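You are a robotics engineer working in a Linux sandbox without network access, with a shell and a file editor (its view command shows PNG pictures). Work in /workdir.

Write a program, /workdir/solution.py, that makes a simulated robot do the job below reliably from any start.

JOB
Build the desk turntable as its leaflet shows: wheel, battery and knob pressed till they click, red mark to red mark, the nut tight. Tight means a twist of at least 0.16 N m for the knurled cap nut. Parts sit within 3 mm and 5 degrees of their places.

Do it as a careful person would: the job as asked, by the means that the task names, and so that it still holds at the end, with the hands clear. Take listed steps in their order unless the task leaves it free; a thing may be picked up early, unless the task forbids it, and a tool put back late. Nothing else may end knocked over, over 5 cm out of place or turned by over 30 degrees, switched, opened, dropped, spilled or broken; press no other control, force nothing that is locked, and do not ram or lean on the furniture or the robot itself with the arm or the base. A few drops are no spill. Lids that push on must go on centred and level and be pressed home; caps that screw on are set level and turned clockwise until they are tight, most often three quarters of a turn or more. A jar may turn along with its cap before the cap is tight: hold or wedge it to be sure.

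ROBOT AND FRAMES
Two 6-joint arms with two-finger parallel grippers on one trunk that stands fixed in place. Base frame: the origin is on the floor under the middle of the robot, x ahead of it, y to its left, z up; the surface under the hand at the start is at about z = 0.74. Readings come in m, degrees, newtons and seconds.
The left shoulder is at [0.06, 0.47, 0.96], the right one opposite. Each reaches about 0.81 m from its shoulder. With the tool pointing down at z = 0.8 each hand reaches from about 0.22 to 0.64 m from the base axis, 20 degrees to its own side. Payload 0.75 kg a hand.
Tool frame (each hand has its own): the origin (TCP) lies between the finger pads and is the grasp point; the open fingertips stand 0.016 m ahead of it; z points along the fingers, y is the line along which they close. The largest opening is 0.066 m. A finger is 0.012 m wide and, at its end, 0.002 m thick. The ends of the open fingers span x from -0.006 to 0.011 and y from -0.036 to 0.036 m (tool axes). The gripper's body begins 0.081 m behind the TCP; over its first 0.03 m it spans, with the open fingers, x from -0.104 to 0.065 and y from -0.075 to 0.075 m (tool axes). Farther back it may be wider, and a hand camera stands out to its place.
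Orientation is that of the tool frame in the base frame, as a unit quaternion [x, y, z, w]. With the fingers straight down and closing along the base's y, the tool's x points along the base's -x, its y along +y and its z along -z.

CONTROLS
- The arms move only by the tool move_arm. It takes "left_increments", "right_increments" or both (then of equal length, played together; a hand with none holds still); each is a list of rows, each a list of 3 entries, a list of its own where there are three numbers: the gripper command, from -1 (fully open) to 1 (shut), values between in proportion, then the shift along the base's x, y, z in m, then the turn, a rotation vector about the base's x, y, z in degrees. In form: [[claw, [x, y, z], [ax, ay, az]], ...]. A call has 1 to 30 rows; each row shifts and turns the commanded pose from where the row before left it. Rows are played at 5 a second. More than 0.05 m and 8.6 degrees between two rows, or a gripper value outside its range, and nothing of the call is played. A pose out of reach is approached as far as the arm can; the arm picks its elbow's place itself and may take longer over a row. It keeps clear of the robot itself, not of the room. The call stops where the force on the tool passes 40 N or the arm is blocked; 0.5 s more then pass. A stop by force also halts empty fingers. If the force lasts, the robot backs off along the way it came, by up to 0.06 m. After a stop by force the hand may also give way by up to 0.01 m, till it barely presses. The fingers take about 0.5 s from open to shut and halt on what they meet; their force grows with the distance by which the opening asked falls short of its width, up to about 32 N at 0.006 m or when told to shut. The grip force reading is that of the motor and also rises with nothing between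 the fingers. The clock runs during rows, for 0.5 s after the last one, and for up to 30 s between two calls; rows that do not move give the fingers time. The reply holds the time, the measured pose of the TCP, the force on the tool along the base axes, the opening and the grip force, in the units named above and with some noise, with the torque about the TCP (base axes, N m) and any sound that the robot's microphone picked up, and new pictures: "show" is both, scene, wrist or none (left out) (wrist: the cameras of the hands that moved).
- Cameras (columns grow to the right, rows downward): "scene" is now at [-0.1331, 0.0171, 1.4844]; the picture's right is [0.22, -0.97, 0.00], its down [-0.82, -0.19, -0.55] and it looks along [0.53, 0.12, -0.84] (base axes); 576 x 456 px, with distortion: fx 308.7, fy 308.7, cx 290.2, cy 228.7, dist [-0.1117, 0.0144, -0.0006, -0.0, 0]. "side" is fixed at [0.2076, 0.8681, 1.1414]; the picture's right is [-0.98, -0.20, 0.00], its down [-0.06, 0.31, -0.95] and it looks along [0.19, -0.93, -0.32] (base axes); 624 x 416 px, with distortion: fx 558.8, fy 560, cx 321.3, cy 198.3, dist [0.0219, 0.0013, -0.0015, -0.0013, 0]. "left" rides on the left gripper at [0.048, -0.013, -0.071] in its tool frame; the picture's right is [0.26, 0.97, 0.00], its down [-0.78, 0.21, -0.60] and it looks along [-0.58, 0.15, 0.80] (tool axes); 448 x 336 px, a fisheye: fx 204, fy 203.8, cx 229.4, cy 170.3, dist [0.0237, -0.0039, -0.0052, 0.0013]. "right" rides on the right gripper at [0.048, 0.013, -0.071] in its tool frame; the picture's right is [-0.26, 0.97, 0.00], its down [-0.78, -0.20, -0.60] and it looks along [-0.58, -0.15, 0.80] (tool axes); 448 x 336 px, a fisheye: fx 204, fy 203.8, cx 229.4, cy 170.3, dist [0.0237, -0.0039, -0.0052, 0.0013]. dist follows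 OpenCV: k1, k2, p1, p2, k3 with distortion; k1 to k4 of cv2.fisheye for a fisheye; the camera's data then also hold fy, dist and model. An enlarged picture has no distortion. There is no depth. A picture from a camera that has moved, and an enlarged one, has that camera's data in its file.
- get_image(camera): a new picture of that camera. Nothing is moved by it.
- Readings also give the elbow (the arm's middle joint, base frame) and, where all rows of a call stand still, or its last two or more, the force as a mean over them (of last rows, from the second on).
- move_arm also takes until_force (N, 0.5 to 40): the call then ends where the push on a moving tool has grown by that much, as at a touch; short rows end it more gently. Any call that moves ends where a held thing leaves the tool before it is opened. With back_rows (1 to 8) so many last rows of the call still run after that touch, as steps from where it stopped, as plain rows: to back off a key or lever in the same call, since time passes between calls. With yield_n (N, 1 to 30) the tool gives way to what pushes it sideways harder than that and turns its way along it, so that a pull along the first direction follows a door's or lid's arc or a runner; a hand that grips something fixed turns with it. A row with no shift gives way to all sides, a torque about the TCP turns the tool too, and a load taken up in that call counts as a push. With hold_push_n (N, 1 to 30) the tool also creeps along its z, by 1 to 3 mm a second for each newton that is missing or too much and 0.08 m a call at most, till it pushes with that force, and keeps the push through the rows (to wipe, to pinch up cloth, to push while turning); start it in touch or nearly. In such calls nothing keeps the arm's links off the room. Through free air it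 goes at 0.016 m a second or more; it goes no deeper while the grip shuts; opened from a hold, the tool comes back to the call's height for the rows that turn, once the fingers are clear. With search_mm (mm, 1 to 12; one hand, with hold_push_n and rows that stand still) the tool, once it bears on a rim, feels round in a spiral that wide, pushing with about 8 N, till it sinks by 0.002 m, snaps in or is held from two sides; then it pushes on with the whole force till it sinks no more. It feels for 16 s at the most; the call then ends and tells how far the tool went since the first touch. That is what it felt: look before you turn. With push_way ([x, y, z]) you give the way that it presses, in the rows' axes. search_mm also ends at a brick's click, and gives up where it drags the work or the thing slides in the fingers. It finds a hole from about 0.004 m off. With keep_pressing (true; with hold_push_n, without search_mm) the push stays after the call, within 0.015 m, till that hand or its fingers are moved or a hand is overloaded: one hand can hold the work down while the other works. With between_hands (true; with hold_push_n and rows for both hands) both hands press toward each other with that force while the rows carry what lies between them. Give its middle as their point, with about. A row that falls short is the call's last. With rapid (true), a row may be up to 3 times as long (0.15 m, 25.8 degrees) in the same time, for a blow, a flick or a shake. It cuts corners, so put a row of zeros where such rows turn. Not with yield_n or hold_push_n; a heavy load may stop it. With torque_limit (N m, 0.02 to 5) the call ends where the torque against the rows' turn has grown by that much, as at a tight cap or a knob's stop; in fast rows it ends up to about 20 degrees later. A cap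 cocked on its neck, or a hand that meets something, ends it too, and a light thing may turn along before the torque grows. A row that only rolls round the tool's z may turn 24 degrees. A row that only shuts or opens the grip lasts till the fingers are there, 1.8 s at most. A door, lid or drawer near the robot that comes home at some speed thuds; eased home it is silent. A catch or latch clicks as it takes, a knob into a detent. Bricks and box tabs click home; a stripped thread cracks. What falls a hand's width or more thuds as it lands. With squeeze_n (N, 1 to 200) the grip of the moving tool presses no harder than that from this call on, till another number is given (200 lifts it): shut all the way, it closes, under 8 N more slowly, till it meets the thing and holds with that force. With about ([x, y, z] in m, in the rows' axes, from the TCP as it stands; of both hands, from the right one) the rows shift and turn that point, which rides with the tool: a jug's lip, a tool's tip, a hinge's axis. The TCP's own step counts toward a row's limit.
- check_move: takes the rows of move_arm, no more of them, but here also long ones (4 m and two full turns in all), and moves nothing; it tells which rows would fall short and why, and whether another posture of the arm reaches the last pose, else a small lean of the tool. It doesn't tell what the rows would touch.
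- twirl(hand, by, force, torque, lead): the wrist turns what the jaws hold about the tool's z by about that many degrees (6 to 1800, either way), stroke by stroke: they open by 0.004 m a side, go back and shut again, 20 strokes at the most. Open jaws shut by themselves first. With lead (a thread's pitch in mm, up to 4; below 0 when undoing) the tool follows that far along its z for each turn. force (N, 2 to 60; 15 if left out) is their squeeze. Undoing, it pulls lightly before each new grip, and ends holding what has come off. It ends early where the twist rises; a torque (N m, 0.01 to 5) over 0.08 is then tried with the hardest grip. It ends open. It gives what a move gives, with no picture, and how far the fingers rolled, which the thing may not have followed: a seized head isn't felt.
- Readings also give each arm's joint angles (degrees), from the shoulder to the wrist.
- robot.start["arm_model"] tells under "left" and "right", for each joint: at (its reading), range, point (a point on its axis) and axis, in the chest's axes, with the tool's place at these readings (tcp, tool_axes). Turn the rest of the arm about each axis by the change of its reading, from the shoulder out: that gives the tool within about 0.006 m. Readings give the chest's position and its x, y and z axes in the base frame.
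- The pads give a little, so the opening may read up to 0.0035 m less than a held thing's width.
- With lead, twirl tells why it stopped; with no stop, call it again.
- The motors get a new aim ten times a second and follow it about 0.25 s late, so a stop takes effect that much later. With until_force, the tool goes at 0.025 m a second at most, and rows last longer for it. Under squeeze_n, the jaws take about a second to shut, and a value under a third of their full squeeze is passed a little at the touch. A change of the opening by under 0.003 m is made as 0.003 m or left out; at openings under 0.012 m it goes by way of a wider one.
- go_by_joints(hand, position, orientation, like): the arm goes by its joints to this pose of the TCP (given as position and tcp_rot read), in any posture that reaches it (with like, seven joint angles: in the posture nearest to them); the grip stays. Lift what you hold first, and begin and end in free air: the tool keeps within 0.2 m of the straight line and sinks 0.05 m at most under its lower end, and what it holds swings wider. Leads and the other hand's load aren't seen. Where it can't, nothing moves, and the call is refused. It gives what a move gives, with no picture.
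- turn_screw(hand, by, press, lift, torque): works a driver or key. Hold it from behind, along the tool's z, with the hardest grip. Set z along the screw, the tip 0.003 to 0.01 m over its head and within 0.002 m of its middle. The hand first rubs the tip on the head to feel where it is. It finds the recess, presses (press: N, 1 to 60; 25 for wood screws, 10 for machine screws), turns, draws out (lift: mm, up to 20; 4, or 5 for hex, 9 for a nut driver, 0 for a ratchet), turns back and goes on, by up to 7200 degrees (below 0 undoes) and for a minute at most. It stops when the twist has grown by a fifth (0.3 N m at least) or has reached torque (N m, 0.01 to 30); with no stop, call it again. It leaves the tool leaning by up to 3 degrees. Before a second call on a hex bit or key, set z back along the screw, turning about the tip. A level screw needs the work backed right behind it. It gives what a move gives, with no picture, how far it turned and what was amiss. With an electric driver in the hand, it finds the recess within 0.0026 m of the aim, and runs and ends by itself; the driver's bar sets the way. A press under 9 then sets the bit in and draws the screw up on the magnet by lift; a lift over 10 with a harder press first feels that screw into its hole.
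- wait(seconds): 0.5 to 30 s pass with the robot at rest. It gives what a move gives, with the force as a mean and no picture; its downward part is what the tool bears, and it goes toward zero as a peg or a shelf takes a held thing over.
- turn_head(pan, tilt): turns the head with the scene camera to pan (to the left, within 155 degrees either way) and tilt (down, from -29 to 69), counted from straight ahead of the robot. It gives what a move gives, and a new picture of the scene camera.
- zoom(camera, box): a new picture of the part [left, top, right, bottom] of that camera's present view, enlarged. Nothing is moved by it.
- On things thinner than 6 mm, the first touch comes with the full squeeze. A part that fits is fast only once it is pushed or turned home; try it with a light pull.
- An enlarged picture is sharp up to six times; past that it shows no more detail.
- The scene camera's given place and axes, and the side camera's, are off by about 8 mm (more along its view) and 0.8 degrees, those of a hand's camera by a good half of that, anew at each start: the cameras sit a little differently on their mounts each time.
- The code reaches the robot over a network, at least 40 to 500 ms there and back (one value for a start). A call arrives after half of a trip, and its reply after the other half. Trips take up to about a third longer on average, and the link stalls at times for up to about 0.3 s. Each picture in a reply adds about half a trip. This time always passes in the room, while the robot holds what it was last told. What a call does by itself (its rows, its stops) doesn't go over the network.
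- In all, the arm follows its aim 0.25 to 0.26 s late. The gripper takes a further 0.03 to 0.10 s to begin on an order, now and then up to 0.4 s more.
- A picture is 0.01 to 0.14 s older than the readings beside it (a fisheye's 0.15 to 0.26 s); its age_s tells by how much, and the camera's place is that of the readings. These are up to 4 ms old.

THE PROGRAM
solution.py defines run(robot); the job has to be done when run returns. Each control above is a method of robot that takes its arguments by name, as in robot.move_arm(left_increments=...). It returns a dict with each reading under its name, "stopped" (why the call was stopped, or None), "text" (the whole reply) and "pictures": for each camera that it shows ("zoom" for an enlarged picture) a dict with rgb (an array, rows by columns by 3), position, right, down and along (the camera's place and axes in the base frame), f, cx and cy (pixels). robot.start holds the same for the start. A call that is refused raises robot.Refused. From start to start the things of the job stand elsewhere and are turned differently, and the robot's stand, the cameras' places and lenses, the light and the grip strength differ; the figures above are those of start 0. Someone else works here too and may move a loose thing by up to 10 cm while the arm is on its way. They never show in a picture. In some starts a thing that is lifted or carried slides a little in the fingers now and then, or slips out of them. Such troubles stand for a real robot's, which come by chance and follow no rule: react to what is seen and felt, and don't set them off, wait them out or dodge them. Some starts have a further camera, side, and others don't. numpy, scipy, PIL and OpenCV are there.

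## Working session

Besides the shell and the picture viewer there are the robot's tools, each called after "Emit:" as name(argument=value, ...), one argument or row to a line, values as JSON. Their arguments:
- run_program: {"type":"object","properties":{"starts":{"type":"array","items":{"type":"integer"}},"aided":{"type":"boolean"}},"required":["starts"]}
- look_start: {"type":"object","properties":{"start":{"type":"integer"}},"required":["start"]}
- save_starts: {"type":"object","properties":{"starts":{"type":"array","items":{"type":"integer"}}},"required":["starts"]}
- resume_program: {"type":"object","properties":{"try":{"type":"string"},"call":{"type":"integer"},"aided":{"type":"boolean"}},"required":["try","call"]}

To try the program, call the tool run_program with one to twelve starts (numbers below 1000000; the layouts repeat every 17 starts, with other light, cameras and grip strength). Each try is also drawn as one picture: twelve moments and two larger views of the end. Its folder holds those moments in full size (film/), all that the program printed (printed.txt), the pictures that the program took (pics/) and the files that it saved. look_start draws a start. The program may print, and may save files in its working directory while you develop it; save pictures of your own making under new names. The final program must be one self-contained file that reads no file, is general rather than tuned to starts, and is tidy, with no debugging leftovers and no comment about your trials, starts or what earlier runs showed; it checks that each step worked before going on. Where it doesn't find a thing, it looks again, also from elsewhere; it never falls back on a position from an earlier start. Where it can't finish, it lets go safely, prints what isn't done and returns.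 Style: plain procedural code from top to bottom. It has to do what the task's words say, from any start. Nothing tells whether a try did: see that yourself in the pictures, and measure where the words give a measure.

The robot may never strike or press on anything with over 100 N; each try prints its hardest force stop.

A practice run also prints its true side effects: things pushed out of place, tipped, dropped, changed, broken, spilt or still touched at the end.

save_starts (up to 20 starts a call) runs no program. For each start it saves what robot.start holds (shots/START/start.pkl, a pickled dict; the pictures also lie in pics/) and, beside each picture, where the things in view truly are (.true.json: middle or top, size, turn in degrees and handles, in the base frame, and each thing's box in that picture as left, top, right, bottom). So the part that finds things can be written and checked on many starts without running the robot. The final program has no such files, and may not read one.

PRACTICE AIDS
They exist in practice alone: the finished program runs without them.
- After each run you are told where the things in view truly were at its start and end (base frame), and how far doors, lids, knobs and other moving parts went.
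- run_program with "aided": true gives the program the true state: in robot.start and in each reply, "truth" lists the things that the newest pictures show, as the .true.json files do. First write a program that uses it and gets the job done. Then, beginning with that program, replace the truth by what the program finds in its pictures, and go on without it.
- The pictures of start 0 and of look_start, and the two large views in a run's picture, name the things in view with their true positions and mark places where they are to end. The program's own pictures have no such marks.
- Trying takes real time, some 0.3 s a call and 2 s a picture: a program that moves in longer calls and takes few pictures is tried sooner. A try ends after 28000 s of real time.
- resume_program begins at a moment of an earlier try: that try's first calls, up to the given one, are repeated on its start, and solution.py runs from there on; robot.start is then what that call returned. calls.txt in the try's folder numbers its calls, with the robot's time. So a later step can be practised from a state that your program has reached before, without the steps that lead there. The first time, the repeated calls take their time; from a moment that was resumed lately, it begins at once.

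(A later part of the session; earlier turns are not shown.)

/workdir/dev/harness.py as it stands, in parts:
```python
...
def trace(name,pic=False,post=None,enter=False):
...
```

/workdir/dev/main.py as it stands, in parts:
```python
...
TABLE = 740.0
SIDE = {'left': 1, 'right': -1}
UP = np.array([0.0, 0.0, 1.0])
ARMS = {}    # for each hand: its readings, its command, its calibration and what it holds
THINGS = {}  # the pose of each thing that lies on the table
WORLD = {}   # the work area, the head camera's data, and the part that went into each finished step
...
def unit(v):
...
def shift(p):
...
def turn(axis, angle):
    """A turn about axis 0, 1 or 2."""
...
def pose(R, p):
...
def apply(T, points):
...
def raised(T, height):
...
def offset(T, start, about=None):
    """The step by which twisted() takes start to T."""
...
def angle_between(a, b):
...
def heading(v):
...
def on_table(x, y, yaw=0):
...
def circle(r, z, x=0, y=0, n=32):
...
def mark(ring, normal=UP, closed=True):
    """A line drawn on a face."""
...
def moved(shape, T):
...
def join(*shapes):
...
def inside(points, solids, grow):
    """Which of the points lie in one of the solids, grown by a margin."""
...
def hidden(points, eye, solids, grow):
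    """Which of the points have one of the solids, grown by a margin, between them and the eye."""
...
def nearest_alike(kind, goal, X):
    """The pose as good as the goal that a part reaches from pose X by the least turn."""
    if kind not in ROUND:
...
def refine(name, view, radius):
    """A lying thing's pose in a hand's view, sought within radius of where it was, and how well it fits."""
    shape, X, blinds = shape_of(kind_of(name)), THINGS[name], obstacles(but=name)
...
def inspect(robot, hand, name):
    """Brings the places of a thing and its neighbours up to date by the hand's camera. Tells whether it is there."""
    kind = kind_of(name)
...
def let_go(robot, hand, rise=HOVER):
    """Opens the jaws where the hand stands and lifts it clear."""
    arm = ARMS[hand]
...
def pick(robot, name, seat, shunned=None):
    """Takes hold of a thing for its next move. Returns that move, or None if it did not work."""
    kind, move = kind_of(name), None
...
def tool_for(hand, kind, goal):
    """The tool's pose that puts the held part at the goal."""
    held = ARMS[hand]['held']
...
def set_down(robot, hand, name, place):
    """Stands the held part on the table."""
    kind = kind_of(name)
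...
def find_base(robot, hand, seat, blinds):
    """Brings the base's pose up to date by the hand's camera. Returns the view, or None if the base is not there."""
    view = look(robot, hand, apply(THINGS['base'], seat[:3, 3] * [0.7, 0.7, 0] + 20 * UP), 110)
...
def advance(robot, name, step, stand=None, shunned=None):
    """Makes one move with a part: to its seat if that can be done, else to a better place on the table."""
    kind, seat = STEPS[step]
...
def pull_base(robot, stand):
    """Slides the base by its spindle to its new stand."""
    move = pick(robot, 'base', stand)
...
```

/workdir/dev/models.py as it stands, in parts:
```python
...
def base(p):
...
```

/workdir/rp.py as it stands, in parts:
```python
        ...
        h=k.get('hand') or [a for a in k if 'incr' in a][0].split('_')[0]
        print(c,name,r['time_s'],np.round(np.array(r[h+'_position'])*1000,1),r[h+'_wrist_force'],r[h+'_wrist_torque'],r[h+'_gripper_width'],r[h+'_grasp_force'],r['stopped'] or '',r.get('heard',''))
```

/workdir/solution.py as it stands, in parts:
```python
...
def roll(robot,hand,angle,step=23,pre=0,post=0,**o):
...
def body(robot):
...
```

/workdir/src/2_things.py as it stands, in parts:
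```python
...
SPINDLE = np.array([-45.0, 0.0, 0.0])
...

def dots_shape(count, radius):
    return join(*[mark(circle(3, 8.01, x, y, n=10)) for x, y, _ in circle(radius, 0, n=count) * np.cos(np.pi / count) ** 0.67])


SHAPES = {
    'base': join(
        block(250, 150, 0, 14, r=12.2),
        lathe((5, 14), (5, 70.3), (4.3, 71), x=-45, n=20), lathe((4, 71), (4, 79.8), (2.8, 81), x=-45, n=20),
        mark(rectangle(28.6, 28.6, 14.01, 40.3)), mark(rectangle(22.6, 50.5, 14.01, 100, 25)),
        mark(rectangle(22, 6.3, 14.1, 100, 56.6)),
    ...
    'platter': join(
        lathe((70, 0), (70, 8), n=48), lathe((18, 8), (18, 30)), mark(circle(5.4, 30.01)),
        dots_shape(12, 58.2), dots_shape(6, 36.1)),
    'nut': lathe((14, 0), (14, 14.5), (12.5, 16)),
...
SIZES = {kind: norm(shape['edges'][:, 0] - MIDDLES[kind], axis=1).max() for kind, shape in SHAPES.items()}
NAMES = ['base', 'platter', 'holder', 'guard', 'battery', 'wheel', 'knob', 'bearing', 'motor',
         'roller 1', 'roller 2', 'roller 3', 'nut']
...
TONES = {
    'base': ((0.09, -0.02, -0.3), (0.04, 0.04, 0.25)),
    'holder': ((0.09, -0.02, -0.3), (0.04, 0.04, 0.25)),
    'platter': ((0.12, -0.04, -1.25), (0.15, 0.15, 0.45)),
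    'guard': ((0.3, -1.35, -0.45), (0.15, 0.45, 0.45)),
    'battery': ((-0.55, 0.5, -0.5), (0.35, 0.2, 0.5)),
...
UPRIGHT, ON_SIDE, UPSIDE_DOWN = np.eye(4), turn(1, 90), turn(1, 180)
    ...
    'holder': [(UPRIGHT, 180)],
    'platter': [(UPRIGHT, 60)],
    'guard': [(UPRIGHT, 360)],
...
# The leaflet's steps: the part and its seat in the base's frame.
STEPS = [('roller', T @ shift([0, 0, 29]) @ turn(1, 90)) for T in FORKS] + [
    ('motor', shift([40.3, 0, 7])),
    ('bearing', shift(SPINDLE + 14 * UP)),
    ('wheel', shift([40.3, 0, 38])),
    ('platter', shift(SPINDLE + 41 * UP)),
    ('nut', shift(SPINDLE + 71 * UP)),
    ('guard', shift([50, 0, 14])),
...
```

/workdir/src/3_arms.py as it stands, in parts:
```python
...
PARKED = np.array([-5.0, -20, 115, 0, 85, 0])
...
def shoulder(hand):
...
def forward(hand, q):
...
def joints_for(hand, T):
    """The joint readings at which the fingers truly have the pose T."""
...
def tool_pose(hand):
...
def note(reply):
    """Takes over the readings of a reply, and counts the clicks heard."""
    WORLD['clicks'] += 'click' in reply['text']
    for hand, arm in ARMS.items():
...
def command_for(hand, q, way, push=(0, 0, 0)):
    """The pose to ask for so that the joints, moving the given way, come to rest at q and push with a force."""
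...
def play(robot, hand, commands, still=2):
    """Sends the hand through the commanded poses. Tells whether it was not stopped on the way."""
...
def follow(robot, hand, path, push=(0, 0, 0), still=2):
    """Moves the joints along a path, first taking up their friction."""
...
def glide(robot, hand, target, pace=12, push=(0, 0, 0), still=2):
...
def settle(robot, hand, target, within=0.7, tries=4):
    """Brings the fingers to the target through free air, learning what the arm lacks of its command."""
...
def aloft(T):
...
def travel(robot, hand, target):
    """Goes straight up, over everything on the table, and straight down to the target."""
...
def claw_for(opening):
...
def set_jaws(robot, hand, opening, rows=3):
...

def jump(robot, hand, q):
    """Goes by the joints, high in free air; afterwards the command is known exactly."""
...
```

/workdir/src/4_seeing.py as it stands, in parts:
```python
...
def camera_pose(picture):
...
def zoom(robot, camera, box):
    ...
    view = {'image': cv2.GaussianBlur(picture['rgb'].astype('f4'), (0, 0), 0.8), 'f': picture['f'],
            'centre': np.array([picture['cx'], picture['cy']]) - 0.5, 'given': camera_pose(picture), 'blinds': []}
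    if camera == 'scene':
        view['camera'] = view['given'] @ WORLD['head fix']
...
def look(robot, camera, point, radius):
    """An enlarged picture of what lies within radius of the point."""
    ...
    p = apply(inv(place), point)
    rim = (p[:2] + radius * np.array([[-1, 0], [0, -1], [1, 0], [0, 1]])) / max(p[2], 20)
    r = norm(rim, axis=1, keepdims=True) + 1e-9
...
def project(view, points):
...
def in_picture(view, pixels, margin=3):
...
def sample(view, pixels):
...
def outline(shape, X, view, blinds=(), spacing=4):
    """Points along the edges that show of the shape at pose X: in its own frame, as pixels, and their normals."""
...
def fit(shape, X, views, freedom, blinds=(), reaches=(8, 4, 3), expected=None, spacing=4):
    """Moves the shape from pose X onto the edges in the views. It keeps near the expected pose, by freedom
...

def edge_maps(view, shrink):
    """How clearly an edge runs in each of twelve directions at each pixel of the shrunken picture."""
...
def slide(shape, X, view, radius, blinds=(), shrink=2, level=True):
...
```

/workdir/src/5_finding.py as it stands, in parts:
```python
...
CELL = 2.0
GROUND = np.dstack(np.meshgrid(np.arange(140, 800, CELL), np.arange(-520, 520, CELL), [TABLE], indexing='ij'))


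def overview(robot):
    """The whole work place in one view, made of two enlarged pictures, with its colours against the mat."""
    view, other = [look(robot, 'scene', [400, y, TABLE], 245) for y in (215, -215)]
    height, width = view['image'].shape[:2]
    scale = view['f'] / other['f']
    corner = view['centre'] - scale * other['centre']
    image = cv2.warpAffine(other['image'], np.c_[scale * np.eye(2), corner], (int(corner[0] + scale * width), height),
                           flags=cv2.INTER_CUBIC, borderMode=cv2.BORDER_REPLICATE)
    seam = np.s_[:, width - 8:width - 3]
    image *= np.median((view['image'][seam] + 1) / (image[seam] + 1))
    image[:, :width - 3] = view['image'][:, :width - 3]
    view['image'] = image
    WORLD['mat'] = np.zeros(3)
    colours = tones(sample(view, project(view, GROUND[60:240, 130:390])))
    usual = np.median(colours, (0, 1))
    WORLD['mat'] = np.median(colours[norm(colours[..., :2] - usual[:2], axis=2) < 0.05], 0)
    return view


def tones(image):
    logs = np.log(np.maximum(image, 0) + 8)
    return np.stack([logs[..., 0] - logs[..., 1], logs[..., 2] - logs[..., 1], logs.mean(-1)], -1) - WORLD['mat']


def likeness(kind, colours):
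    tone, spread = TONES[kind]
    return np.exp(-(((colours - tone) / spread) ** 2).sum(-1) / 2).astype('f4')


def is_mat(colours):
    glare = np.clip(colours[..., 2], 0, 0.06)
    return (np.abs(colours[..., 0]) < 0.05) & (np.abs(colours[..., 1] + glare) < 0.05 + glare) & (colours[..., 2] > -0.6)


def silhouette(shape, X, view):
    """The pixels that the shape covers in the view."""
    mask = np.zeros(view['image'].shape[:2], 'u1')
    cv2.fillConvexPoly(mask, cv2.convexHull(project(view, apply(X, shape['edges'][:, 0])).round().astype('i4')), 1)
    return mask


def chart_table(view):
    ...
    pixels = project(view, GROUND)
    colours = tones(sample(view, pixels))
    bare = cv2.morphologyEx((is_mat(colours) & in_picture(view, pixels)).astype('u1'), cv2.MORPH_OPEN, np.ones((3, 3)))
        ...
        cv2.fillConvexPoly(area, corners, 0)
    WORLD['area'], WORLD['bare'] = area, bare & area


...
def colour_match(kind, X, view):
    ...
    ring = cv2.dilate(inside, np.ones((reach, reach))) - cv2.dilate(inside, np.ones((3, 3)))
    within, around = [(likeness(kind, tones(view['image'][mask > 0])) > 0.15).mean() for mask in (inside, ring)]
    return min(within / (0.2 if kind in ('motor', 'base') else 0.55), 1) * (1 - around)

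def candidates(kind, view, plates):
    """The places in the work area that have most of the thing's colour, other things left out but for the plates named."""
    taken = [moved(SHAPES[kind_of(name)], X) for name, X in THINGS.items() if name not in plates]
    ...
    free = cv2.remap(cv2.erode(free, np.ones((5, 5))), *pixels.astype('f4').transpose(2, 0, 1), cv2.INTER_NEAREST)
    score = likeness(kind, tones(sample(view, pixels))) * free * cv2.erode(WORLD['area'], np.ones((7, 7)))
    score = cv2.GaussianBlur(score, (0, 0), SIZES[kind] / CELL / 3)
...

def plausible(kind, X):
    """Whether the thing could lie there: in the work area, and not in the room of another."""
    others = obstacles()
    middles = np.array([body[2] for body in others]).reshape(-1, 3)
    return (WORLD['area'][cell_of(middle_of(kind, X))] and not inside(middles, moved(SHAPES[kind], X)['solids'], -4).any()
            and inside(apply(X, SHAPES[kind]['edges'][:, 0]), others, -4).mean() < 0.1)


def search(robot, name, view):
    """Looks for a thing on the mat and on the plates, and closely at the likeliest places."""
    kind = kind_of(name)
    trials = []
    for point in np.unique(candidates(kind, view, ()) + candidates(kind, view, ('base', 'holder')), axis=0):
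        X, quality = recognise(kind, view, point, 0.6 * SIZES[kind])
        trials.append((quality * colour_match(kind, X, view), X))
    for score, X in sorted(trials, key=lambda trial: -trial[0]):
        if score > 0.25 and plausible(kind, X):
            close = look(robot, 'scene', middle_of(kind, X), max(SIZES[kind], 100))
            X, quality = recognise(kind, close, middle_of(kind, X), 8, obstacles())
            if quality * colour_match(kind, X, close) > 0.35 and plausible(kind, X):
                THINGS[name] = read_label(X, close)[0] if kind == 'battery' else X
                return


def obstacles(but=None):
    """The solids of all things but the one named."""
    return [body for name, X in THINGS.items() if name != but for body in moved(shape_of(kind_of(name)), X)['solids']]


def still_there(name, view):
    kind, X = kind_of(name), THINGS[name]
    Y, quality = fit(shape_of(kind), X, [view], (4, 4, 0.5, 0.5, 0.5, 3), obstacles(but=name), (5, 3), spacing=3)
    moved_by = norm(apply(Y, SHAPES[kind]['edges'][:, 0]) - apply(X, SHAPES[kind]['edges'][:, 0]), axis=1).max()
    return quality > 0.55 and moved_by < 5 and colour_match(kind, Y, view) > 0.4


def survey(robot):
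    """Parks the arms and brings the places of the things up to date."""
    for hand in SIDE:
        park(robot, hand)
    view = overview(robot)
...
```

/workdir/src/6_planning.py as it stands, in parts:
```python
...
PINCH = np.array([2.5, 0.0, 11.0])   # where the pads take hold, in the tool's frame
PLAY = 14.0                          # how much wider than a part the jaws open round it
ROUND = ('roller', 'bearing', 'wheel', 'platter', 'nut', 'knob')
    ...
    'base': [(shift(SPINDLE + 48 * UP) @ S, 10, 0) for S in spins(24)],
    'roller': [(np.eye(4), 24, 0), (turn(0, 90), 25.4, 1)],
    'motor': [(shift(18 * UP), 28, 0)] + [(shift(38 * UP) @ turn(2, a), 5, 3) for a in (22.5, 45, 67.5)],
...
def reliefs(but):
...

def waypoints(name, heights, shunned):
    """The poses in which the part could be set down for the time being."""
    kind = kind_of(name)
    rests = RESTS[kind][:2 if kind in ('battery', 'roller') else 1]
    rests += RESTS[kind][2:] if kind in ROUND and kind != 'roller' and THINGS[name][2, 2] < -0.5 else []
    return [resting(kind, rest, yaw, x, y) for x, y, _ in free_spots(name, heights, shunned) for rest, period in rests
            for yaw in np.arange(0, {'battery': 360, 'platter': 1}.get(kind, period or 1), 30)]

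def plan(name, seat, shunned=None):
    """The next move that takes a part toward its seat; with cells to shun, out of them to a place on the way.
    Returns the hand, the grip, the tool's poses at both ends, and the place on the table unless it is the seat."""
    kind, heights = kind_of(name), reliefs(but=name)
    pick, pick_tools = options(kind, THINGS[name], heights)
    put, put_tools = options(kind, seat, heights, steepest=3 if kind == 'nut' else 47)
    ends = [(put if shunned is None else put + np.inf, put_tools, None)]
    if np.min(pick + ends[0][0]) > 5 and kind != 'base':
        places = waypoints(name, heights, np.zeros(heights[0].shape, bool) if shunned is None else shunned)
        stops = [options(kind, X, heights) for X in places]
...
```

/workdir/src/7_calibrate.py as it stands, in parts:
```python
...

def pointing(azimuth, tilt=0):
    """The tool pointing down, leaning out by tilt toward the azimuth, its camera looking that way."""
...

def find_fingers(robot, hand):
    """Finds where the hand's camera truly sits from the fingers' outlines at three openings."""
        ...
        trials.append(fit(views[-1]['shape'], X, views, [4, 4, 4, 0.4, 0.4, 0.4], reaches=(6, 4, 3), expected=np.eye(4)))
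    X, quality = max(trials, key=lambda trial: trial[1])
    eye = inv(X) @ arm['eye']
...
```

```bash
cd /workdir && python3 - <<'E'
import re
def sub(f,a,b,n=1):
    s=open(f).read(); assert s.count(a)>=1,(f,a); open(f,'w').write(s.replace(a,b) if n==0 else s.replace(a,b,n))
# ---- things
f='src/2_things.py'
sub(f,'''def dots_shape(count, radius):
    return join(*[mark(circle(3, 8.01, x, y, n=10)) for x, y, _ in circle(radius, 0, n=count) * np.cos(np.pi / count) ** 0.67])


''','')
sub(f,'''mark(circle(5.4, 30.01)),
        dots_shape(12, 58.2), dots_shape(6, 36.1)),''','''mark(circle(5.4, 30.01))),''')
sub(f,"'platter': [(UPRIGHT, 60)]","'platter': [(UPRIGHT, 0)]")
sub(f,"shift([0, 0, 29])","shift([0, 0, 29.5])")
sub(f,"shift([40.3, 0, 7])","shift([40.3, 0, 7.5])")
sub(f,"shift(SPINDLE + 14 * UP)","shift(SPINDLE + 14.3 * UP)")
sub(f,"shift([40.3, 0, 38])","shift([40.3, 0, 38.5])")
sub(f,"shift(SPINDLE + 41 * UP)","shift(SPINDLE + 41.3 * UP)")
sub(f,"shift(SPINDLE + 71 * UP)","shift(SPINDLE + 71.5 * UP)")
# ---- arms
f='src/3_arms.py'
sub(f,"WORLD['clicks'] += 'click' in reply['text']","WORLD['clicks'] += any(sound in str(reply.get('heard')) for sound in ('snap', 'click'))")
s=open(f).read(); i=s.index('def jump(')
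open(f,'w').write(s[:i]+'''def roll(robot, hand, angle, pace, **limits):
    """Rolls the tool clockwise about its own axis, and rests. Returns the reply."""
    arm = ARMS[hand]
    count = int(abs(angle) / pace) + 1
    rows = [[arm['claw'], [0, 0, 0], (arm['command'][:3, 2] * angle / count).tolist()]] * count
    rows += [[arm['claw'], [0, 0, 0], [0, 0, 0]]] * 2
    reply = note(robot.move_arm(**{hand + '_increments': rows}, **limits))
    arm['command'] = arm['read'] if reply['stopped'] else arm['command'] @ turn(2, angle)
    return reply


def jump(robot, hand, q):
    """Goes by the joints, high in free air; afterwards the command is known exactly."""
    T = forward(hand, q)
    try:
        note(robot.go_by_joints(hand=hand, position=(T[:3, 3] / 1000).tolist(), like=np.insert(q, 2, 0).tolist(),
                                orientation=Rotation.from_matrix(T[:3, :3]).as_quat().tolist()))
        ARMS[hand].update(command=T, trim=np.zeros(6))
    except robot.Refused:
        travel(robot, hand, T)


def park(robot, hand):
    """Takes the hand out of the head camera's way."""
    if np.abs(ARMS[hand]['joints'] - PARKED).max() > 5:
        glide(robot, hand, aloft(tool_pose(hand)), pace=25, still=0)
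        jump(robot, hand, PARKED)

''')
# ---- seeing
f='src/4_seeing.py'
sub(f,"'given': camera_pose(picture), 'blinds': []}","'given': camera_pose(picture),\n            'source': camera, 'blinds': []}")
sub(f,"rim = (p[:2] + radius * np.array([[-1, 0], [0, -1], [1, 0], [0, 1]])) / max(p[2], 20)","rim = np.clip((p[:2] + radius * np.array([[-1, 0], [0, -1], [1, 0], [0, 1]])) / max(p[2], 20), -1.3, 1.3)")
# ---- finding
f='src/5_finding.py'
s=open(f).read(); i=s.index('def overview('); j=s.index('def is_mat(')
s=s[:i]+'''def overview(robot):
    """The whole work place in one view, made of two enlarged pictures."""
    view, other = [look(robot, 'scene', [400, y, TABLE], 245) for y in (215, -215)]
    height, width = view['image'].shape[:2]
    scale = view['f'] / other['f']
    corner = view['centre'] - scale * other['centre']
    image = cv2.warpAffine(other['image'], np.c_[scale * np.eye(2), corner], (int(corner[0] + scale * width), height),
                           flags=cv2.INTER_CUBIC, borderMode=cv2.BORDER_REPLICATE)
    seam = np.s_[:, width - 8:width - 3]
    gain = float(np.median((view['image'][seam] + 1) / (image[seam] + 1)))
    image *= max(gain, 1)
    image[:, :width - 3] = view['image'][:, :width - 3] / min(gain, 1)
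    view['image'] = image
    view['mat'] = mat_colour(view, GROUND[60:240, 130:390])
    return view


def log_colours(rgb):
    logs = np.log(np.maximum(rgb, 0) + 8)
    return np.stack([logs[..., 0] - logs[..., 1], logs[..., 2] - logs[..., 1], logs.mean(-1)], -1)


def mat_colour(view, points):
    """The usual colour at these points of the table; its hue is taken from pixels that are not overexposed."""
    points = points.reshape(-1, 3)[::7]
    points = points[in_picture(view, project(view, points))]
    points = points[~hidden(points, view['camera'][:3, 3], view['blinds'], 5)]
    if len(points) < 10:
        return np.zeros(3)
    rgb = sample(view, project(view, points)[None])[0]
    colours = log_colours(rgb)
    off = norm(colours[:, :2] - np.median(colours[:, :2], 0), axis=1)
    usual = off <= max(0.06, np.percentile(off, 20))
    unclipped = usual & (rgb.max(1) <= max(246, np.percentile(rgb[usual].max(1), 10)))
    return np.r_[np.median(colours[unclipped, :2], 0), np.median(colours[usual, 2])]


def tones(view, rgb):
    """Colours of the view against that of its mat, and whether they are burnt out to white."""
    if 'mat' not in view:
        view['mat'] = mat_colour(view, GROUND[WORLD['bare'] > 0])
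    return np.concatenate([log_colours(rgb) - view['mat'], rgb.min(-1, keepdims=True) > 240], -1)


def likeness(kind, colours):
    tone, spread = TONES[kind]
    match = np.exp(-(((colours[..., :3] - tone) / spread) ** 2).sum(-1) / 2)
    return np.maximum(match, colours[..., 3] * (kind in PALE)).astype('f4')


'''+s[j:]
s=s.replace("GROUND = np.dstack","PALE = ('roller', 'nut')\nGAZES = [(0, 50), (6, 46), (-6, 54)]\nGROUND = np.dstack")
s=s.replace("tones(sample(view, pixels))","tones(view, sample(view, pixels))").replace("tones(view['image'][mask > 0])","tones(view, view['image'][mask > 0])")
s=s.replace('''def candidates(kind, view, plates):
    """The places in the work area that have''','''def candidates(kind, view, scope, plates):
    """The places in the scope that have''')
s=s.replace("* free * cv2.erode(WORLD['area'], np.ones((7, 7)))","* free * in_picture(view, pixels) * scope")
s=s.replace("WORLD['area'], WORLD['bare'] = area, bare & area","""WORLD['area'], WORLD['bare'] = area, bare & area
    WORLD['around'] = cv2.dilate(area, np.ones((1, 101))) & (1 - paper)""")
i=s.index('def plausible(')
s=s[:i]+'''def plausible(kind, X):
    """Whether the thing could lie there without being in the room of another."""
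    others = obstacles()
    middles = np.array([body[2] for body in others]).reshape(-1, 3)
    return (not inside(middles, moved(SHAPES[kind], X)['solids'], -4).any()
            and inside(apply(X, SHAPES[kind]['edges'][:, 0]), others, -4).mean() < 0.1)


def search(robot, name, view, scope):
    """Looks for a thing on the mat and on the plates, and closely at the likeliest places.
    A place where a hand has looked for it in vain comes last."""
    kind = kind_of(name)
    trials = []
    for point in np.unique(candidates(kind, view, scope, ()) + candidates(kind, view, scope, ('base', 'holder')), axis=0):
        X, quality = recognise(kind, view, point, 0.6 * SIZES[kind])
        score = quality * colour_match(kind, X, view)
        if score > 0.2 and scope[cell_of(middle_of(kind, X))] and plausible(kind, X):
            trials.append((score - sum(norm(X[:3, 3] - place) < 15 for place in WORLD['in vain'].get(kind, [])), X))
    for _, X in sorted(trials, key=lambda trial: -trial[0]):
        middle = middle_of(kind, X)
        close = look(robot, view['source'], middle, max(SIZES[kind], 100))
        X, quality = recognise(kind, close, middle, 8, obstacles())
        rivals = [recognise(other, close, middle, 8, obstacles())[1] for other in PALE if kind in PALE and other != kind]
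        if quality * colour_match(kind, X, close) > 0.35 and plausible(kind, X) and quality > max(rivals, default=0):
            THINGS[name] = read_label(X, close)[0] if kind == 'battery' else X
            return


def obstacles(but=None):
    """The solids of all things but the one named."""
    return [body for name, X in THINGS.items() if name != but for body in moved(shape_of(kind_of(name)), X)['solids']]


def still_there(name, view):
    kind, X = kind_of(name), THINGS[name]
    Y, quality = fit(shape_of(kind), X, [view], (4, 4, 0.5, 0.5, 0.5, 3), obstacles(but=name), (5, 3), spacing=3)
    moved_by = norm(apply(Y, SHAPES[kind]['edges'][:, 0]) - apply(X, SHAPES[kind]['edges'][:, 0]), axis=1).max()
    return quality > 0.55 and moved_by < 5 and colour_match(kind, Y, view) > 0.4


def missing():
    """The things that are neither known to lie somewhere, nor in a hand, nor fitted."""
    known = [*THINGS, *WORLD['done'].values(), *[arm['part'] for arm in ARMS.values()]]
    return [name for name in NAMES if name not in known]


def survey(robot):
    """Parks the arms and brings the places of the things up to date.
    A thing that shows nowhere may be hidden, so it keeps its place until a hand has looked there."""
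    for hand in SIDE:
        park(robot, hand)
    view = overview(robot)
    chart_table(view)
    doubtful = {name: THINGS[name] for name in THINGS if not still_there(name, view)}
    for name in doubtful:
        del THINGS[name]
    for name in missing():
        search(robot, name, view, cv2.erode(WORLD['area'], np.ones((5, 5))))
        if name in doubtful and name not in THINGS and plausible(kind_of(name), doubtful[name]):
            THINGS[name] = doubtful[name]


def shift_gaze(robot):
    """Turns the head to its next way of looking at the table."""
    pan, tilt = GAZES[WORLD['gazes'] % len(GAZES)]
    WORLD['gazes'] += 1
    WORLD['lens'] = robot.turn_head(pan=pan, tilt=tilt)['pictures']['scene']


def pointing(azimuth, tilt=0):
    """The tool pointing down, leaning out by tilt toward the azimuth, its camera looking that way."""
    return turn(2, azimuth) @ turn(1, 180 - tilt)


def viewpoint(hand, point, swing, tilt, distance):
    """The tool pose whose camera looks at the point from that far."""
    T = pointing(heading(point - shoulder(hand)) + swing, tilt)
    return shift(point - apply(T @ ARMS[hand]['eye'], [0, 0, distance])) @ T


def look_around(robot, kinds):
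    """Passes the hands' cameras over the table, and beyond the work area, until things of these kinds are found."""
    for hand, side in SIDE.items():
        for x, y in ((330, 230), (330, 20), (560, 20), (560, 230)):
            if any(kind_of(name) in kinds for name in missing()):
                point = np.array([x, side * y, TABLE])
                travel(robot, hand, viewpoint(hand, point, 0, 35, 330))
                view = look(robot, hand, point, 190)
                for name in missing():
                    search(robot, name, view, WORLD['around'])
        park(robot, hand)

'''
open(f,'w').write(s)
f='src/7_calibrate.py'
s=open(f).read(); i=s.index('def pointing('); j=s.index('def find_fingers('); open(f,'w').write(s[:i]+s[j:])
# ---- planning
f='src/6_planning.py'
sub(f,"'roller': [(np.eye(4), 24, 0), (turn(0, 90), 25.4, 1)],","'roller': [(np.eye(4), 24, 0), (turn(0, 90), 25.4, 1)] + [(turn(0, a), 25.4, 7) for a in (30, -30, 60, -60)],")
sub(f,"PLAY = 14.0 ","PLAY = 13.0 ")
sub(f,"np.arange(0, {'battery': 360, 'platter': 1}.get(kind, period or 1), 30)]","np.arange(0, 360 if kind == 'battery' else period or 1, 30)]")
sub(f,"def waypoints(name, heights, shunned):","def waypoints(name, X, heights, shunned):")
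sub(f,'"""The poses in which the part could be set down for the time being."""','"""The poses in which the part, now at pose X, could be set down for the time being."""')
sub(f,"THINGS[name][2, 2] < -0.5","X[2, 2] < -0.5")
sub(f,"places = waypoints(name, heights,","places = waypoints(name, THINGS[name], heights,")
sub(f,"    ends = [(put if shunned is None else put + np.inf, put_tools, None)]","    unread = kind == 'battery' and THINGS[name][2, 2] < 0.9\n    ends = [(put + (np.inf if unread or shunned is not None else 0), put_tools, None)]")
sub(f,'''"""The next move that takes a part toward its seat; with cells to shun, out of them to a place on the way.
''','''"""The next move that takes a part toward its seat; with cells to shun, out of them to a place on the way.
    The battery is first stood up, so that its mark can be seen.
''')
E
cat > src/8_handling.py <<'E'

# ---------------------------------------------------------------- picking and carrying

HOVER = 45.0


def nearest_alike(kind, goal, X):
    """The pose as good as the goal that a part reaches from pose X by the least turn."""
    if kind not in ROUND:
        return max(goal @ SYMMETRIES[kind], key=lambda Y: np.trace(Y[:3, :3].T @ X[:3, :3]))
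    axis = goal[:3, 2] * (-1 if kind == 'roller' and goal[:3, 2] @ X[:3, 2] < 0 else 1)
    return pose(Rotation.align_vectors([axis], [X[:3, 2]])[0].as_matrix() @ X[:3, :3], goal[:3, 3])


def refine(name, view, radius):
    """A lying thing's pose in a hand's view, sought within radius of where it was, and how well it fits."""
    shape, X, blinds = shape_of(kind_of(name)), THINGS[name], obstacles(but=name)
    start = slide(shape, X, view, radius, blinds, 3)[1]
    return best_of(fit(shape, Y, [view], (6, 6, 1, 1, 1, 10), blinds, (12, 6, 4, 3)) for Y in (X, start))


def inspect(robot, hand, name):
    """Brings the places of a thing and its neighbours up to date by the hand's camera. Tells whether it is there."""
    kind = kind_of(name)
    middle = middle_of(kind, THINGS[name])
    view = look(robot, hand, middle, SIZES[kind] + 45)
    for other in [other for other in THINGS if other != name]:
        if norm(middle_of(kind_of(other), THINGS[other]) - middle) < SIZES[kind_of(other)] + 45:
            X, quality = refine(other, view, 6)
            if quality > 0.6 and len(outline(SHAPES[kind_of(other)], X, view)[0]) > 80:
                THINGS[other] = X
    X, quality = refine(name, view, 12)
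    if quality < 0.6 and kind != 'base':
        X, quality = best_of([(X, quality), recognise(kind, view, middle, 20, obstacles(but=name))])
    if quality < 0.45:
        WORLD['in vain'].setdefault(kind, []).append(THINGS.pop(name)[:3, 3])
        return False
    THINGS[name] = read_label(X, view)[0] if kind == 'battery' else X
    return True


def gripping(hand):
    return ARMS[hand]['opening'] > max(ARMS[hand]['width'] - 6, 1)


def held_pose(hand):
    return tool_pose(hand) @ ARMS[hand]['held']


def let_go(robot, hand, rise=HOVER):
    """Opens the jaws where the hand stands and lifts it clear."""
    ARMS[hand]['part'] = None
    set_jaws(robot, hand, ARMS[hand]['width'] + PLAY, 4)
    glide(robot, hand, raised(tool_pose(hand), rise))


def approach(robot, name, seat, shunned):
    """Brings a hand over a thing, ready for its next move. Returns that move, or None."""
    for _ in range(3):
        move = plan(name, seat, shunned)
        if move is None:
            return None
        hand = move['hand']
        park(robot, 'left' if hand == 'right' else 'right')
        ARMS[hand].update(claw=claw_for(move['width'] + PLAY), width=move['width'])
        if not travel(robot, hand, raised(move['pick'], HOVER)) or not inspect(robot, hand, name):
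            return None
        target = nearest_alike(kind_of(name), THINGS[name], move['pick'] @ inv(move['grip'])) @ move['grip']
        change = offset(target, move['pick'])
        cost = strain(hand, target[None], slack=3) + crowding(target[None], move['width'], reliefs(but=name))
        if norm(change[:3]) < 20 and norm(change[3:]) < 15 and np.isfinite(cost):
            return {**move, 'pick': target}
    return None


def pick(robot, name, seat, shunned=None):
    """Takes hold of a thing for its next move. Returns that move, or None if it did not work."""
    move = approach(robot, name, seat, shunned)
    if move is None:
        return None
    hand, arm = move['hand'], ARMS[move['hand']]
    settle(robot, hand, raised(move['pick'], 22), within=1.5, tries=3)
    if glide(robot, hand, move['pick'], pace=8):
        settle(robot, hand, move['pick'], within=2, tries=1)
        set_jaws(robot, hand, 0, 5)
        if gripping(hand) and arm['opening'] < move['width'] + 2.5:
            arm.update(part=name, held=inv(tool_pose(hand)) @ THINGS.pop(name), origin=move['pick'])
            arm['held'][1, 3] -= apply(arm['held'] @ move['grip'], PINCH)[1]
            return move
    let_go(robot, hand)
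    return None


def find_held(robot, hand):
    """Brings the pose of the part between the fingers up to date. Tells whether it is there."""
    arm, kind = ARMS[hand], kind_of(ARMS[hand]['part'])
    if not gripping(hand):
        return False
    view = look(robot, hand, middle_of(kind, held_pose(hand)), SIZES[kind] + 8)
    trials = []
    for swing in (0, 15, -15, 30, -30):
        X = view['tool'] @ shift(PINCH) @ turn(1, swing) @ shift(-PINCH) @ arm['held']
        for start, reach in ((X, 12), (slide(SHAPES[kind], X, view, 8, shrink=5, level=False)[1], 24)):
            trials.append(fit(SHAPES[kind], start, [view], (3, 3, 3, 5, 5, 5), (), (reach, 12, 6, 4, 3), X, spacing=6))
        X, quality = best_of(trials)
        if quality > 0.55:
            break
    if quality > 0.35:
        arm['held'] = inv(view['tool']) @ X
    return quality > 0.35


def tool_for(hand, goal):
    """The tool's pose that puts the held part at the goal."""
    return nearest_alike(kind_of(ARMS[hand]['part']), goal, held_pose(hand)) @ inv(ARMS[hand]['held'])


def set_down(robot, hand, place):
    """Stands the held part on the table."""
    name = ARMS[hand]['part']
    find_held(robot, hand)
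    if gripping(hand):
        glide(robot, hand, tool_for(hand, place), pace=8)
        THINGS[name] = nearest_alike(kind_of(name), place, held_pose(hand))
    let_go(robot, hand)


def put_aside(robot, hand):
    """Frees a hand of the part that it still holds."""
    arm, name = ARMS[hand], ARMS[hand]['part']
    heights = reliefs(but=name)
    trials = [(arm['origin'] @ arm['held'], -1000, arm['origin'])]
    for X in waypoints(name, held_pose(hand), heights, np.zeros(heights[0].shape, bool)):
        tools = X @ SYMMETRIES[kind_of(name)] @ inv(arm['held'])
        costs = strain(hand, tools) + crowding(tools, arm['width'], heights)
        trials.append((X, -costs.min(), tools[costs.argmin()]))
    place, _, tool = best_of(trials)
    travel(robot, hand, raised(tool, 25))
    set_down(robot, hand, place)


# ---------------------------------------------------------------- fitting

# How high over its seat a part first meets it.
ENTRY = {'roller': 14.5, 'motor': 6.5, 'bearing': 66.7, 'wheel': 9, 'platter': 39.7, 'nut': 9.5, 'guard': 14, 'knob': 12,
         'battery': 8}
CLICKING = ('wheel', 'knob', 'battery')
SWING = 160.0   # how far the wrist rolls either way in a stroke


def find_base(robot, hand, seat, blinds):
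    """Brings the base's pose up to date by the hand's camera. Returns the view, or None if the base is not there."""
    view = look(robot, hand, apply(THINGS['base'], seat[:3, 3] * [0.7, 0.7, 0] + 20 * UP), 110)
    X, quality = fit(shape_of('base'), THINGS['base'], [view], (4, 4, 4, 1, 1, 2), blinds, (8, 4, 3, 3))
    if quality < 0.6:
        X, quality = best_of([(X, quality), sight_base(view, THINGS['base'], 30, blinds)])
    if quality < 0.45:
        return None
    THINGS['base'] = X
    return view


def aim(robot, hand, step):
    """The tool's pose that seats the held part, by fresh looks at the part and the base; None if that can't be done."""
    kind, seat = STEPS[step]
    if not find_held(robot, hand) or find_base(robot, hand, seat, moved(SHAPES[kind], held_pose(hand))['solids']) is None:
        return None
    target = tool_for(hand, THINGS['base'] @ seat)
    return target if np.isfinite(strain(hand, target[None], slack=8)) else None


def press(robot, hand, target, force):
    """Pushes down with a force that grows evenly, rocking a little, and eases off again."""
    q = joints_for(hand, target)
    way = np.sign(joints_for(hand, raised(target, -5)) - q)
    forces = np.r_[np.arange(2, force, 3), [force] * 4]
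    pushes = [[np.cos(k * np.pi / 2), np.sin(k * np.pi / 2), -f] for k, f in enumerate(forces)]
    play(robot, hand, [command_for(hand, q, way, push) for push in pushes], still=0)
    follow(robot, hand, [ARMS[hand]['joints']] * 3)


def press_home(robot, hand, target, kind, clicks):
    """Presses a part that clicks harder and harder until it has, and any other lightly."""
    for force in (12, 18, 25, 32) if kind in CLICKING else (4,):
        if kind not in CLICKING or WORLD['clicks'] == clicks:
            press(robot, hand, target, force)


def insert(robot, hand, step):
    """Lines the held part up over its seat and lowers it in, anew if it lands on the rim.
    Returns the tool's pose at the seat, or None if the part did not go in."""
    kind = STEPS[step][0]
    entry = ENTRY[kind]
    for attempt in range(14):
        target = aim(robot, hand, step)
        if target is None:
            return None
        stray = turn(2, 137.5 * attempt) @ shift([0.35 * np.sqrt(max(attempt - 3, 0)), 0, 0])
        over = shift(stray[:3, 3]) @ target
        settle(robot, hand, raised(over, entry + 3), within=0.6, tries=6)
        if kind == 'nut':
            return target if glide(robot, hand, raised(over, entry - 2), pace=2, push=-UP) else None
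        glide(robot, hand, raised(over, entry - 6.5), pace=3)
        if tool_pose(hand)[2, 3] < target[2, 3] + entry - 3:
            glide(robot, hand, target, pace=5)
            return target
        glide(robot, hand, raised(over, entry + 8))
    return None


def check_seat(robot, hand, step):
    """Looks at a part on the base. Returns its pose, or None if it is not seen, and whether it sits in its place."""
    kind, seat = STEPS[step]
    view = find_base(robot, hand, seat, moved(SHAPES[kind], THINGS['base'] @ seat)['solids'])
    if view is None:
        return None, False
    place, blinds = THINGS['base'] @ seat, moved(shape_of('base'), THINGS['base'])['solids']
    X, quality = best_of(fit(SHAPES[kind], raised(place, height), [view], (1, 1, 5, 4, 4, 4), blinds, (8, 4, 3, 3))
                         for height in (0, 3, 7, 12))
    if quality < 0.4:
        return None, False
    X = read_label(X, view)[0] if kind == 'battery' else X
    error = offset(X, nearest_alike(kind, place, X))
    return X, norm(error[:3]) < 2.2 and norm(error[3:]) < 4


def grip_nut(robot, hand):
    """Lets go of the nut, rolls back, and takes hold of it again in its middle. Tells whether it is on the spindle."""
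    arm, X = ARMS[hand], held_pose(hand)
    set_jaws(robot, hand, arm['width'] + PLAY, 3)
    roll(robot, hand, SIDE[hand] * arm['joints'][5] - SWING, 23)
    arm['held'] = inv(tool_pose(hand)) @ X
    if not find_held(robot, hand):
        return False
    X = held_pose(hand)
    height = X[2, 3] - THINGS['base'][2, 3]
    if not 66 < height < 86 or angle_between(X[:3, 2], UP) > 10:
        return False
    tips = pose(turn(1, 180)[:3, :3], X[:3, 3] + max(3, 76.5 - height) * UP)
    settle(robot, hand, nearest_alike('nut', tips, tool_pose(hand)) @ shift([-1.5, 0, -17]), within=1, tries=3)
    arm['held'] = inv(tool_pose(hand)) @ X
    arm['held'][1, 3] = 0
    set_jaws(robot, hand, 0, 4)
    return gripping(hand)


def twist_nut(robot, hand):
    """Turns the nut on in short steps, bearing down so that the base stays. Tells whether it is tight."""
    follow(robot, hand, [ARMS[hand]['joints']], push=-4 * UP)
    twists = [0]
    for _ in range(7):
        twists.append(abs(roll(robot, hand, 6, 4)[hand + '_wrist_torque'][2]))
        if twists[-1] > 0.3 or min(twists[-2:]) > 0.23:
            break
    follow(robot, hand, [ARMS[hand]['joints']] * 2)
    return twists[-1] > 0.3 or min(twists[-2:]) > 0.23


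def tighten(robot, hand):
    """Screws the nut down, stroke by stroke. Tells whether it is tight; None if it has come off the spindle."""
    arm = ARMS[hand]
    for _ in range(16):
        stroke = roll(robot, hand, SWING + SIDE[hand] * arm['joints'][5], 12, torque_limit=0.12)
        if not grip_nut(robot, hand) and not grip_nut(robot, hand):
            return None
        if stroke['stopped'] or abs(stroke[hand + '_wrist_torque'][2]) > 0.13:
            if twist_nut(robot, hand):
                return True
        follow(robot, hand, [arm['joints']], still=0)
    return False


def tap_home(robot, hand, step, X, clicks):
    """Presses with the shut fingertips on a part that stands at pose X, not quite home."""
    kind = STEPS[step][0]
    middle = middle_of(kind, X)
    top = np.r_[middle[:2], apply(X, SHAPES[kind]['edges'][:, 0])[:, 2].max()]
    T = pointing(heading(top - shoulder(hand)), np.clip((norm((top - shoulder(hand))[:2]) - 510) / 3, 0, 40))
    target = shift(top - apply(T, [2.5, 0, 17])) @ T
    ARMS[hand]['claw'] = claw_for(12)
    travel(robot, hand, raised(target, 8))
    settle(robot, hand, raised(target, 4), within=1.5, tries=2)
    glide(robot, hand, target, pace=3)
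    press_home(robot, hand, target, kind, clicks)
    let_go(robot, hand, rise=HOVER + 15)


def mount(robot, hand, step):
    """Fits the held part and checks it. A part that does not go in stays in the hand."""
    (kind, seat), name, clicks = STEPS[step], ARMS[hand]['part'], WORLD['clicks']
    target = insert(robot, hand, step)
    if target is None:
        return
    if kind == 'nut':
        tight = tighten(robot, hand)
        let_go(robot, hand)
        if tight is not None:
            WORLD['done'][step] = name
            WORLD['faults'] += [] if tight else ['the nut is not tight']
        return
    press_home(robot, hand, target, kind, clicks)
    let_go(robot, hand, rise=max(HOVER, ENTRY[kind] + 10))
    for taps_left in (2, 1, 0):
        X, seated = check_seat(robot, hand, step)
        if WORLD['clicks'] > clicks if kind in CLICKING else seated:
            WORLD['done'][step] = name
            return
        THINGS[name] = THINGS['base'] @ seat if X is None else X
        if X is None or not taps_left or kind in ('roller', 'motor', 'bearing', 'platter'):
            return
        tap_home(robot, hand, step, X, clicks)
        del THINGS[name]


def advance(robot, name, step, stand=None, shunned=None):
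    """Makes one move with a part: to its seat if that can be done, else to a better place on the table."""
    kind, seat = STEPS[step]
    move = pick(robot, name, (THINGS['base'] if stand is None else stand) @ seat, shunned)
    if move is None:
        return
    hand, place = move['hand'], move['place']
    if (glide(robot, hand, raised(tool_pose(hand), 15), pace=6, still=0)
            and travel(robot, hand, raised(move['put'], ENTRY[kind] + 14 if place is None else 25))):
        mount(robot, hand, step) if place is None else set_down(robot, hand, place)
    if ARMS[hand]['part'] and not gripping(hand):
        let_go(robot, hand)


def clear(robot, names, stand, shunned):
    """Takes the first of these parts that can be moved out of the shunned cells. Tells whether there was one."""
    for name in names:
        steps = [step for step, (kind, _) in enumerate(STEPS) if kind == kind_of(name)]
        if steps and plan(name, stand @ STEPS[steps[0]][1], shunned):
            advance(robot, name, steps[0], stand, shunned)
            return True
    return False


def pull_base(robot, stand):
    """Slides the base by its spindle to its new stand."""
    move = pick(robot, 'base', stand)
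    if move is not None:
        hand = move['hand']
        here = tool_pose(hand)
        target = shift((stand - held_pose(hand))[:3, 3] * [1, 1, 0]) @ here
        glide(robot, hand, target, pace=8, push=3 * unit((target - here)[:3, 3]))
        follow(robot, hand, [ARMS[hand]['joints']] * 2)
        THINGS['base'] = on_table(*held_pose(hand)[:2, 3], heading(held_pose(hand)[:, 0]))
        let_go(robot, hand, rise=60)


def audit(robot, kinds):
    """Looks at the fitted parts of these kinds from both sides. One that is out of its place is to be fitted again."""
    doubtful = {step: None for step in WORLD['done'] if STEPS[step][0] in kinds}
    for hand in SIDE:
        if doubtful:
            travel(robot, hand, viewpoint(hand, apply(THINGS['base'], 30 * UP), 0, 25, 260))
        for step in list(doubtful):
            name = WORLD['done'].pop(step)
            doubtful[step], seated = check_seat(robot, hand, step)
            WORLD['done'][step] = name
            if seated:
                del doubtful[step]
        park(robot, hand)
    for step, X in doubtful.items():
        THINGS[WORLD['done'].pop(step)] = THINGS['base'] @ STEPS[step][1] if X is None else X

E
cat > src/9_run.py <<'E'

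# ---------------------------------------------------------------- the job

PATIENCE = 16   # moves in a row that may pass without a further part being fitted


def wake(robot):
    WORLD.update({'done': {}, 'faults': [], 'clicks': 0, 'gazes': 0, 'in vain': {}, 'head fix': np.eye(4), 'calibrated': False})
    for hand in SIDE:
        ARMS[hand] = {'zero': np.zeros(6), 'trim': np.zeros(6), 'claw': -1, 'part': None, 'eye fix': np.eye(4),
                      'lens': robot.start['pictures'][hand]}
    note(robot.start)
    for hand, arm in ARMS.items():
        arm.update(eye=inv(tool_pose(hand)) @ camera_pose(arm['lens']), command=arm['read'])
        jump(robot, hand, PARKED)
    shift_gaze(robot)


def steps_due():
    return [step for step in range(len(STEPS)) if step not in WORLD['done']]


def fit_next_part(robot):
    """Moves the part that is due toward its seat, or else a neighbour that is in the fingers' way."""
    step = steps_due()[0]
    kind, seat = STEPS[step]
    names = [name for name in THINGS if kind_of(name) == kind]
    moves = {name: move for name in names if (move := plan(name, THINGS['base'] @ seat))}
    if moves:
        advance(robot, min(moves, key=lambda name: moves[name]['cost']), step)
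    elif names:
        near = norm((GROUND - middle_of(kind, THINGS[names[0]]))[..., :2], axis=2) < SIZES[kind] + 40
        clear(robot, in_the_way(near), THINGS['base'], near)
    if step in WORLD['done'] and 'base' in THINGS:
        due = [STEPS[step][0] for step in steps_due()]
        if due[:1] == ['platter'] or not due:
            audit(robot, ('roller', 'bearing') if due else ('guard',))


def next_move(robot):
    """Looks over the table and does the one thing that is due."""
    survey(robot)
    for hand in SIDE:
        if ARMS[hand]['part']:
            return put_aside(robot, hand)
    wanted = ['base', STEPS[steps_due()[0]][0]] if WORLD['done'] or not WORLD['calibrated'] else list(SHAPES)
    if any(kind_of(name) in wanted for name in missing()):
        shift_gaze(robot)
        survey(robot)
        if WORLD['calibrated']:
            look_around(robot, wanted)
    if 'base' not in THINGS:
        return
    if not WORLD['calibrated']:
        WORLD['calibrated'] = calibrate(robot)
        return THINGS.clear()
    stand = choose_stand() if awkwardness(THINGS['base']) > 3 else THINGS['base']
    if stand is THINGS['base']:
        return fit_next_part(robot)
    way = corridor(THINGS['base'], stand)
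    if not clear(robot, in_the_way(way), stand, way | footprint([stand], 25)):
        pull_base(robot, stand)


def run(robot):
    wake(robot)
    most, idle = 0, 0
    while steps_due() and idle < PATIENCE:
        next_move(robot)
        idle = 0 if len(WORLD['done']) > most else idle + 1
        most = max(most, len(WORLD['done']))
    for hand in SIDE:
        if ARMS[hand]['part']:
            put_aside(robot, hand)
        park(robot, hand)
    faults = WORLD['faults'] + [f'the {STEPS[step][0]} is not fitted' for step in steps_due()]
    print('Not done: ' + '; '.join(faults) + '.' if faults else 'The turntable is built.')
E
python3 - <<'E'
f='/workdir/src/4_seeing.py'; s=open(f).read()
s=s.replace('''def edge_maps(''','''def best_of(trials):
    """Of poses that come each with a score, the one with the highest."""
    return max(trials, key=lambda trial: trial[1])


def edge_maps(''');open(f,'w').write(s)
f='/workdir/src/7_calibrate.py'; s=open(f).read()
s=s.replace("max(trials, key=lambda trial: trial[1])","best_of(trials)");open(f,'w').write(s)
E
./build.sh
```

```text
(no output)
```

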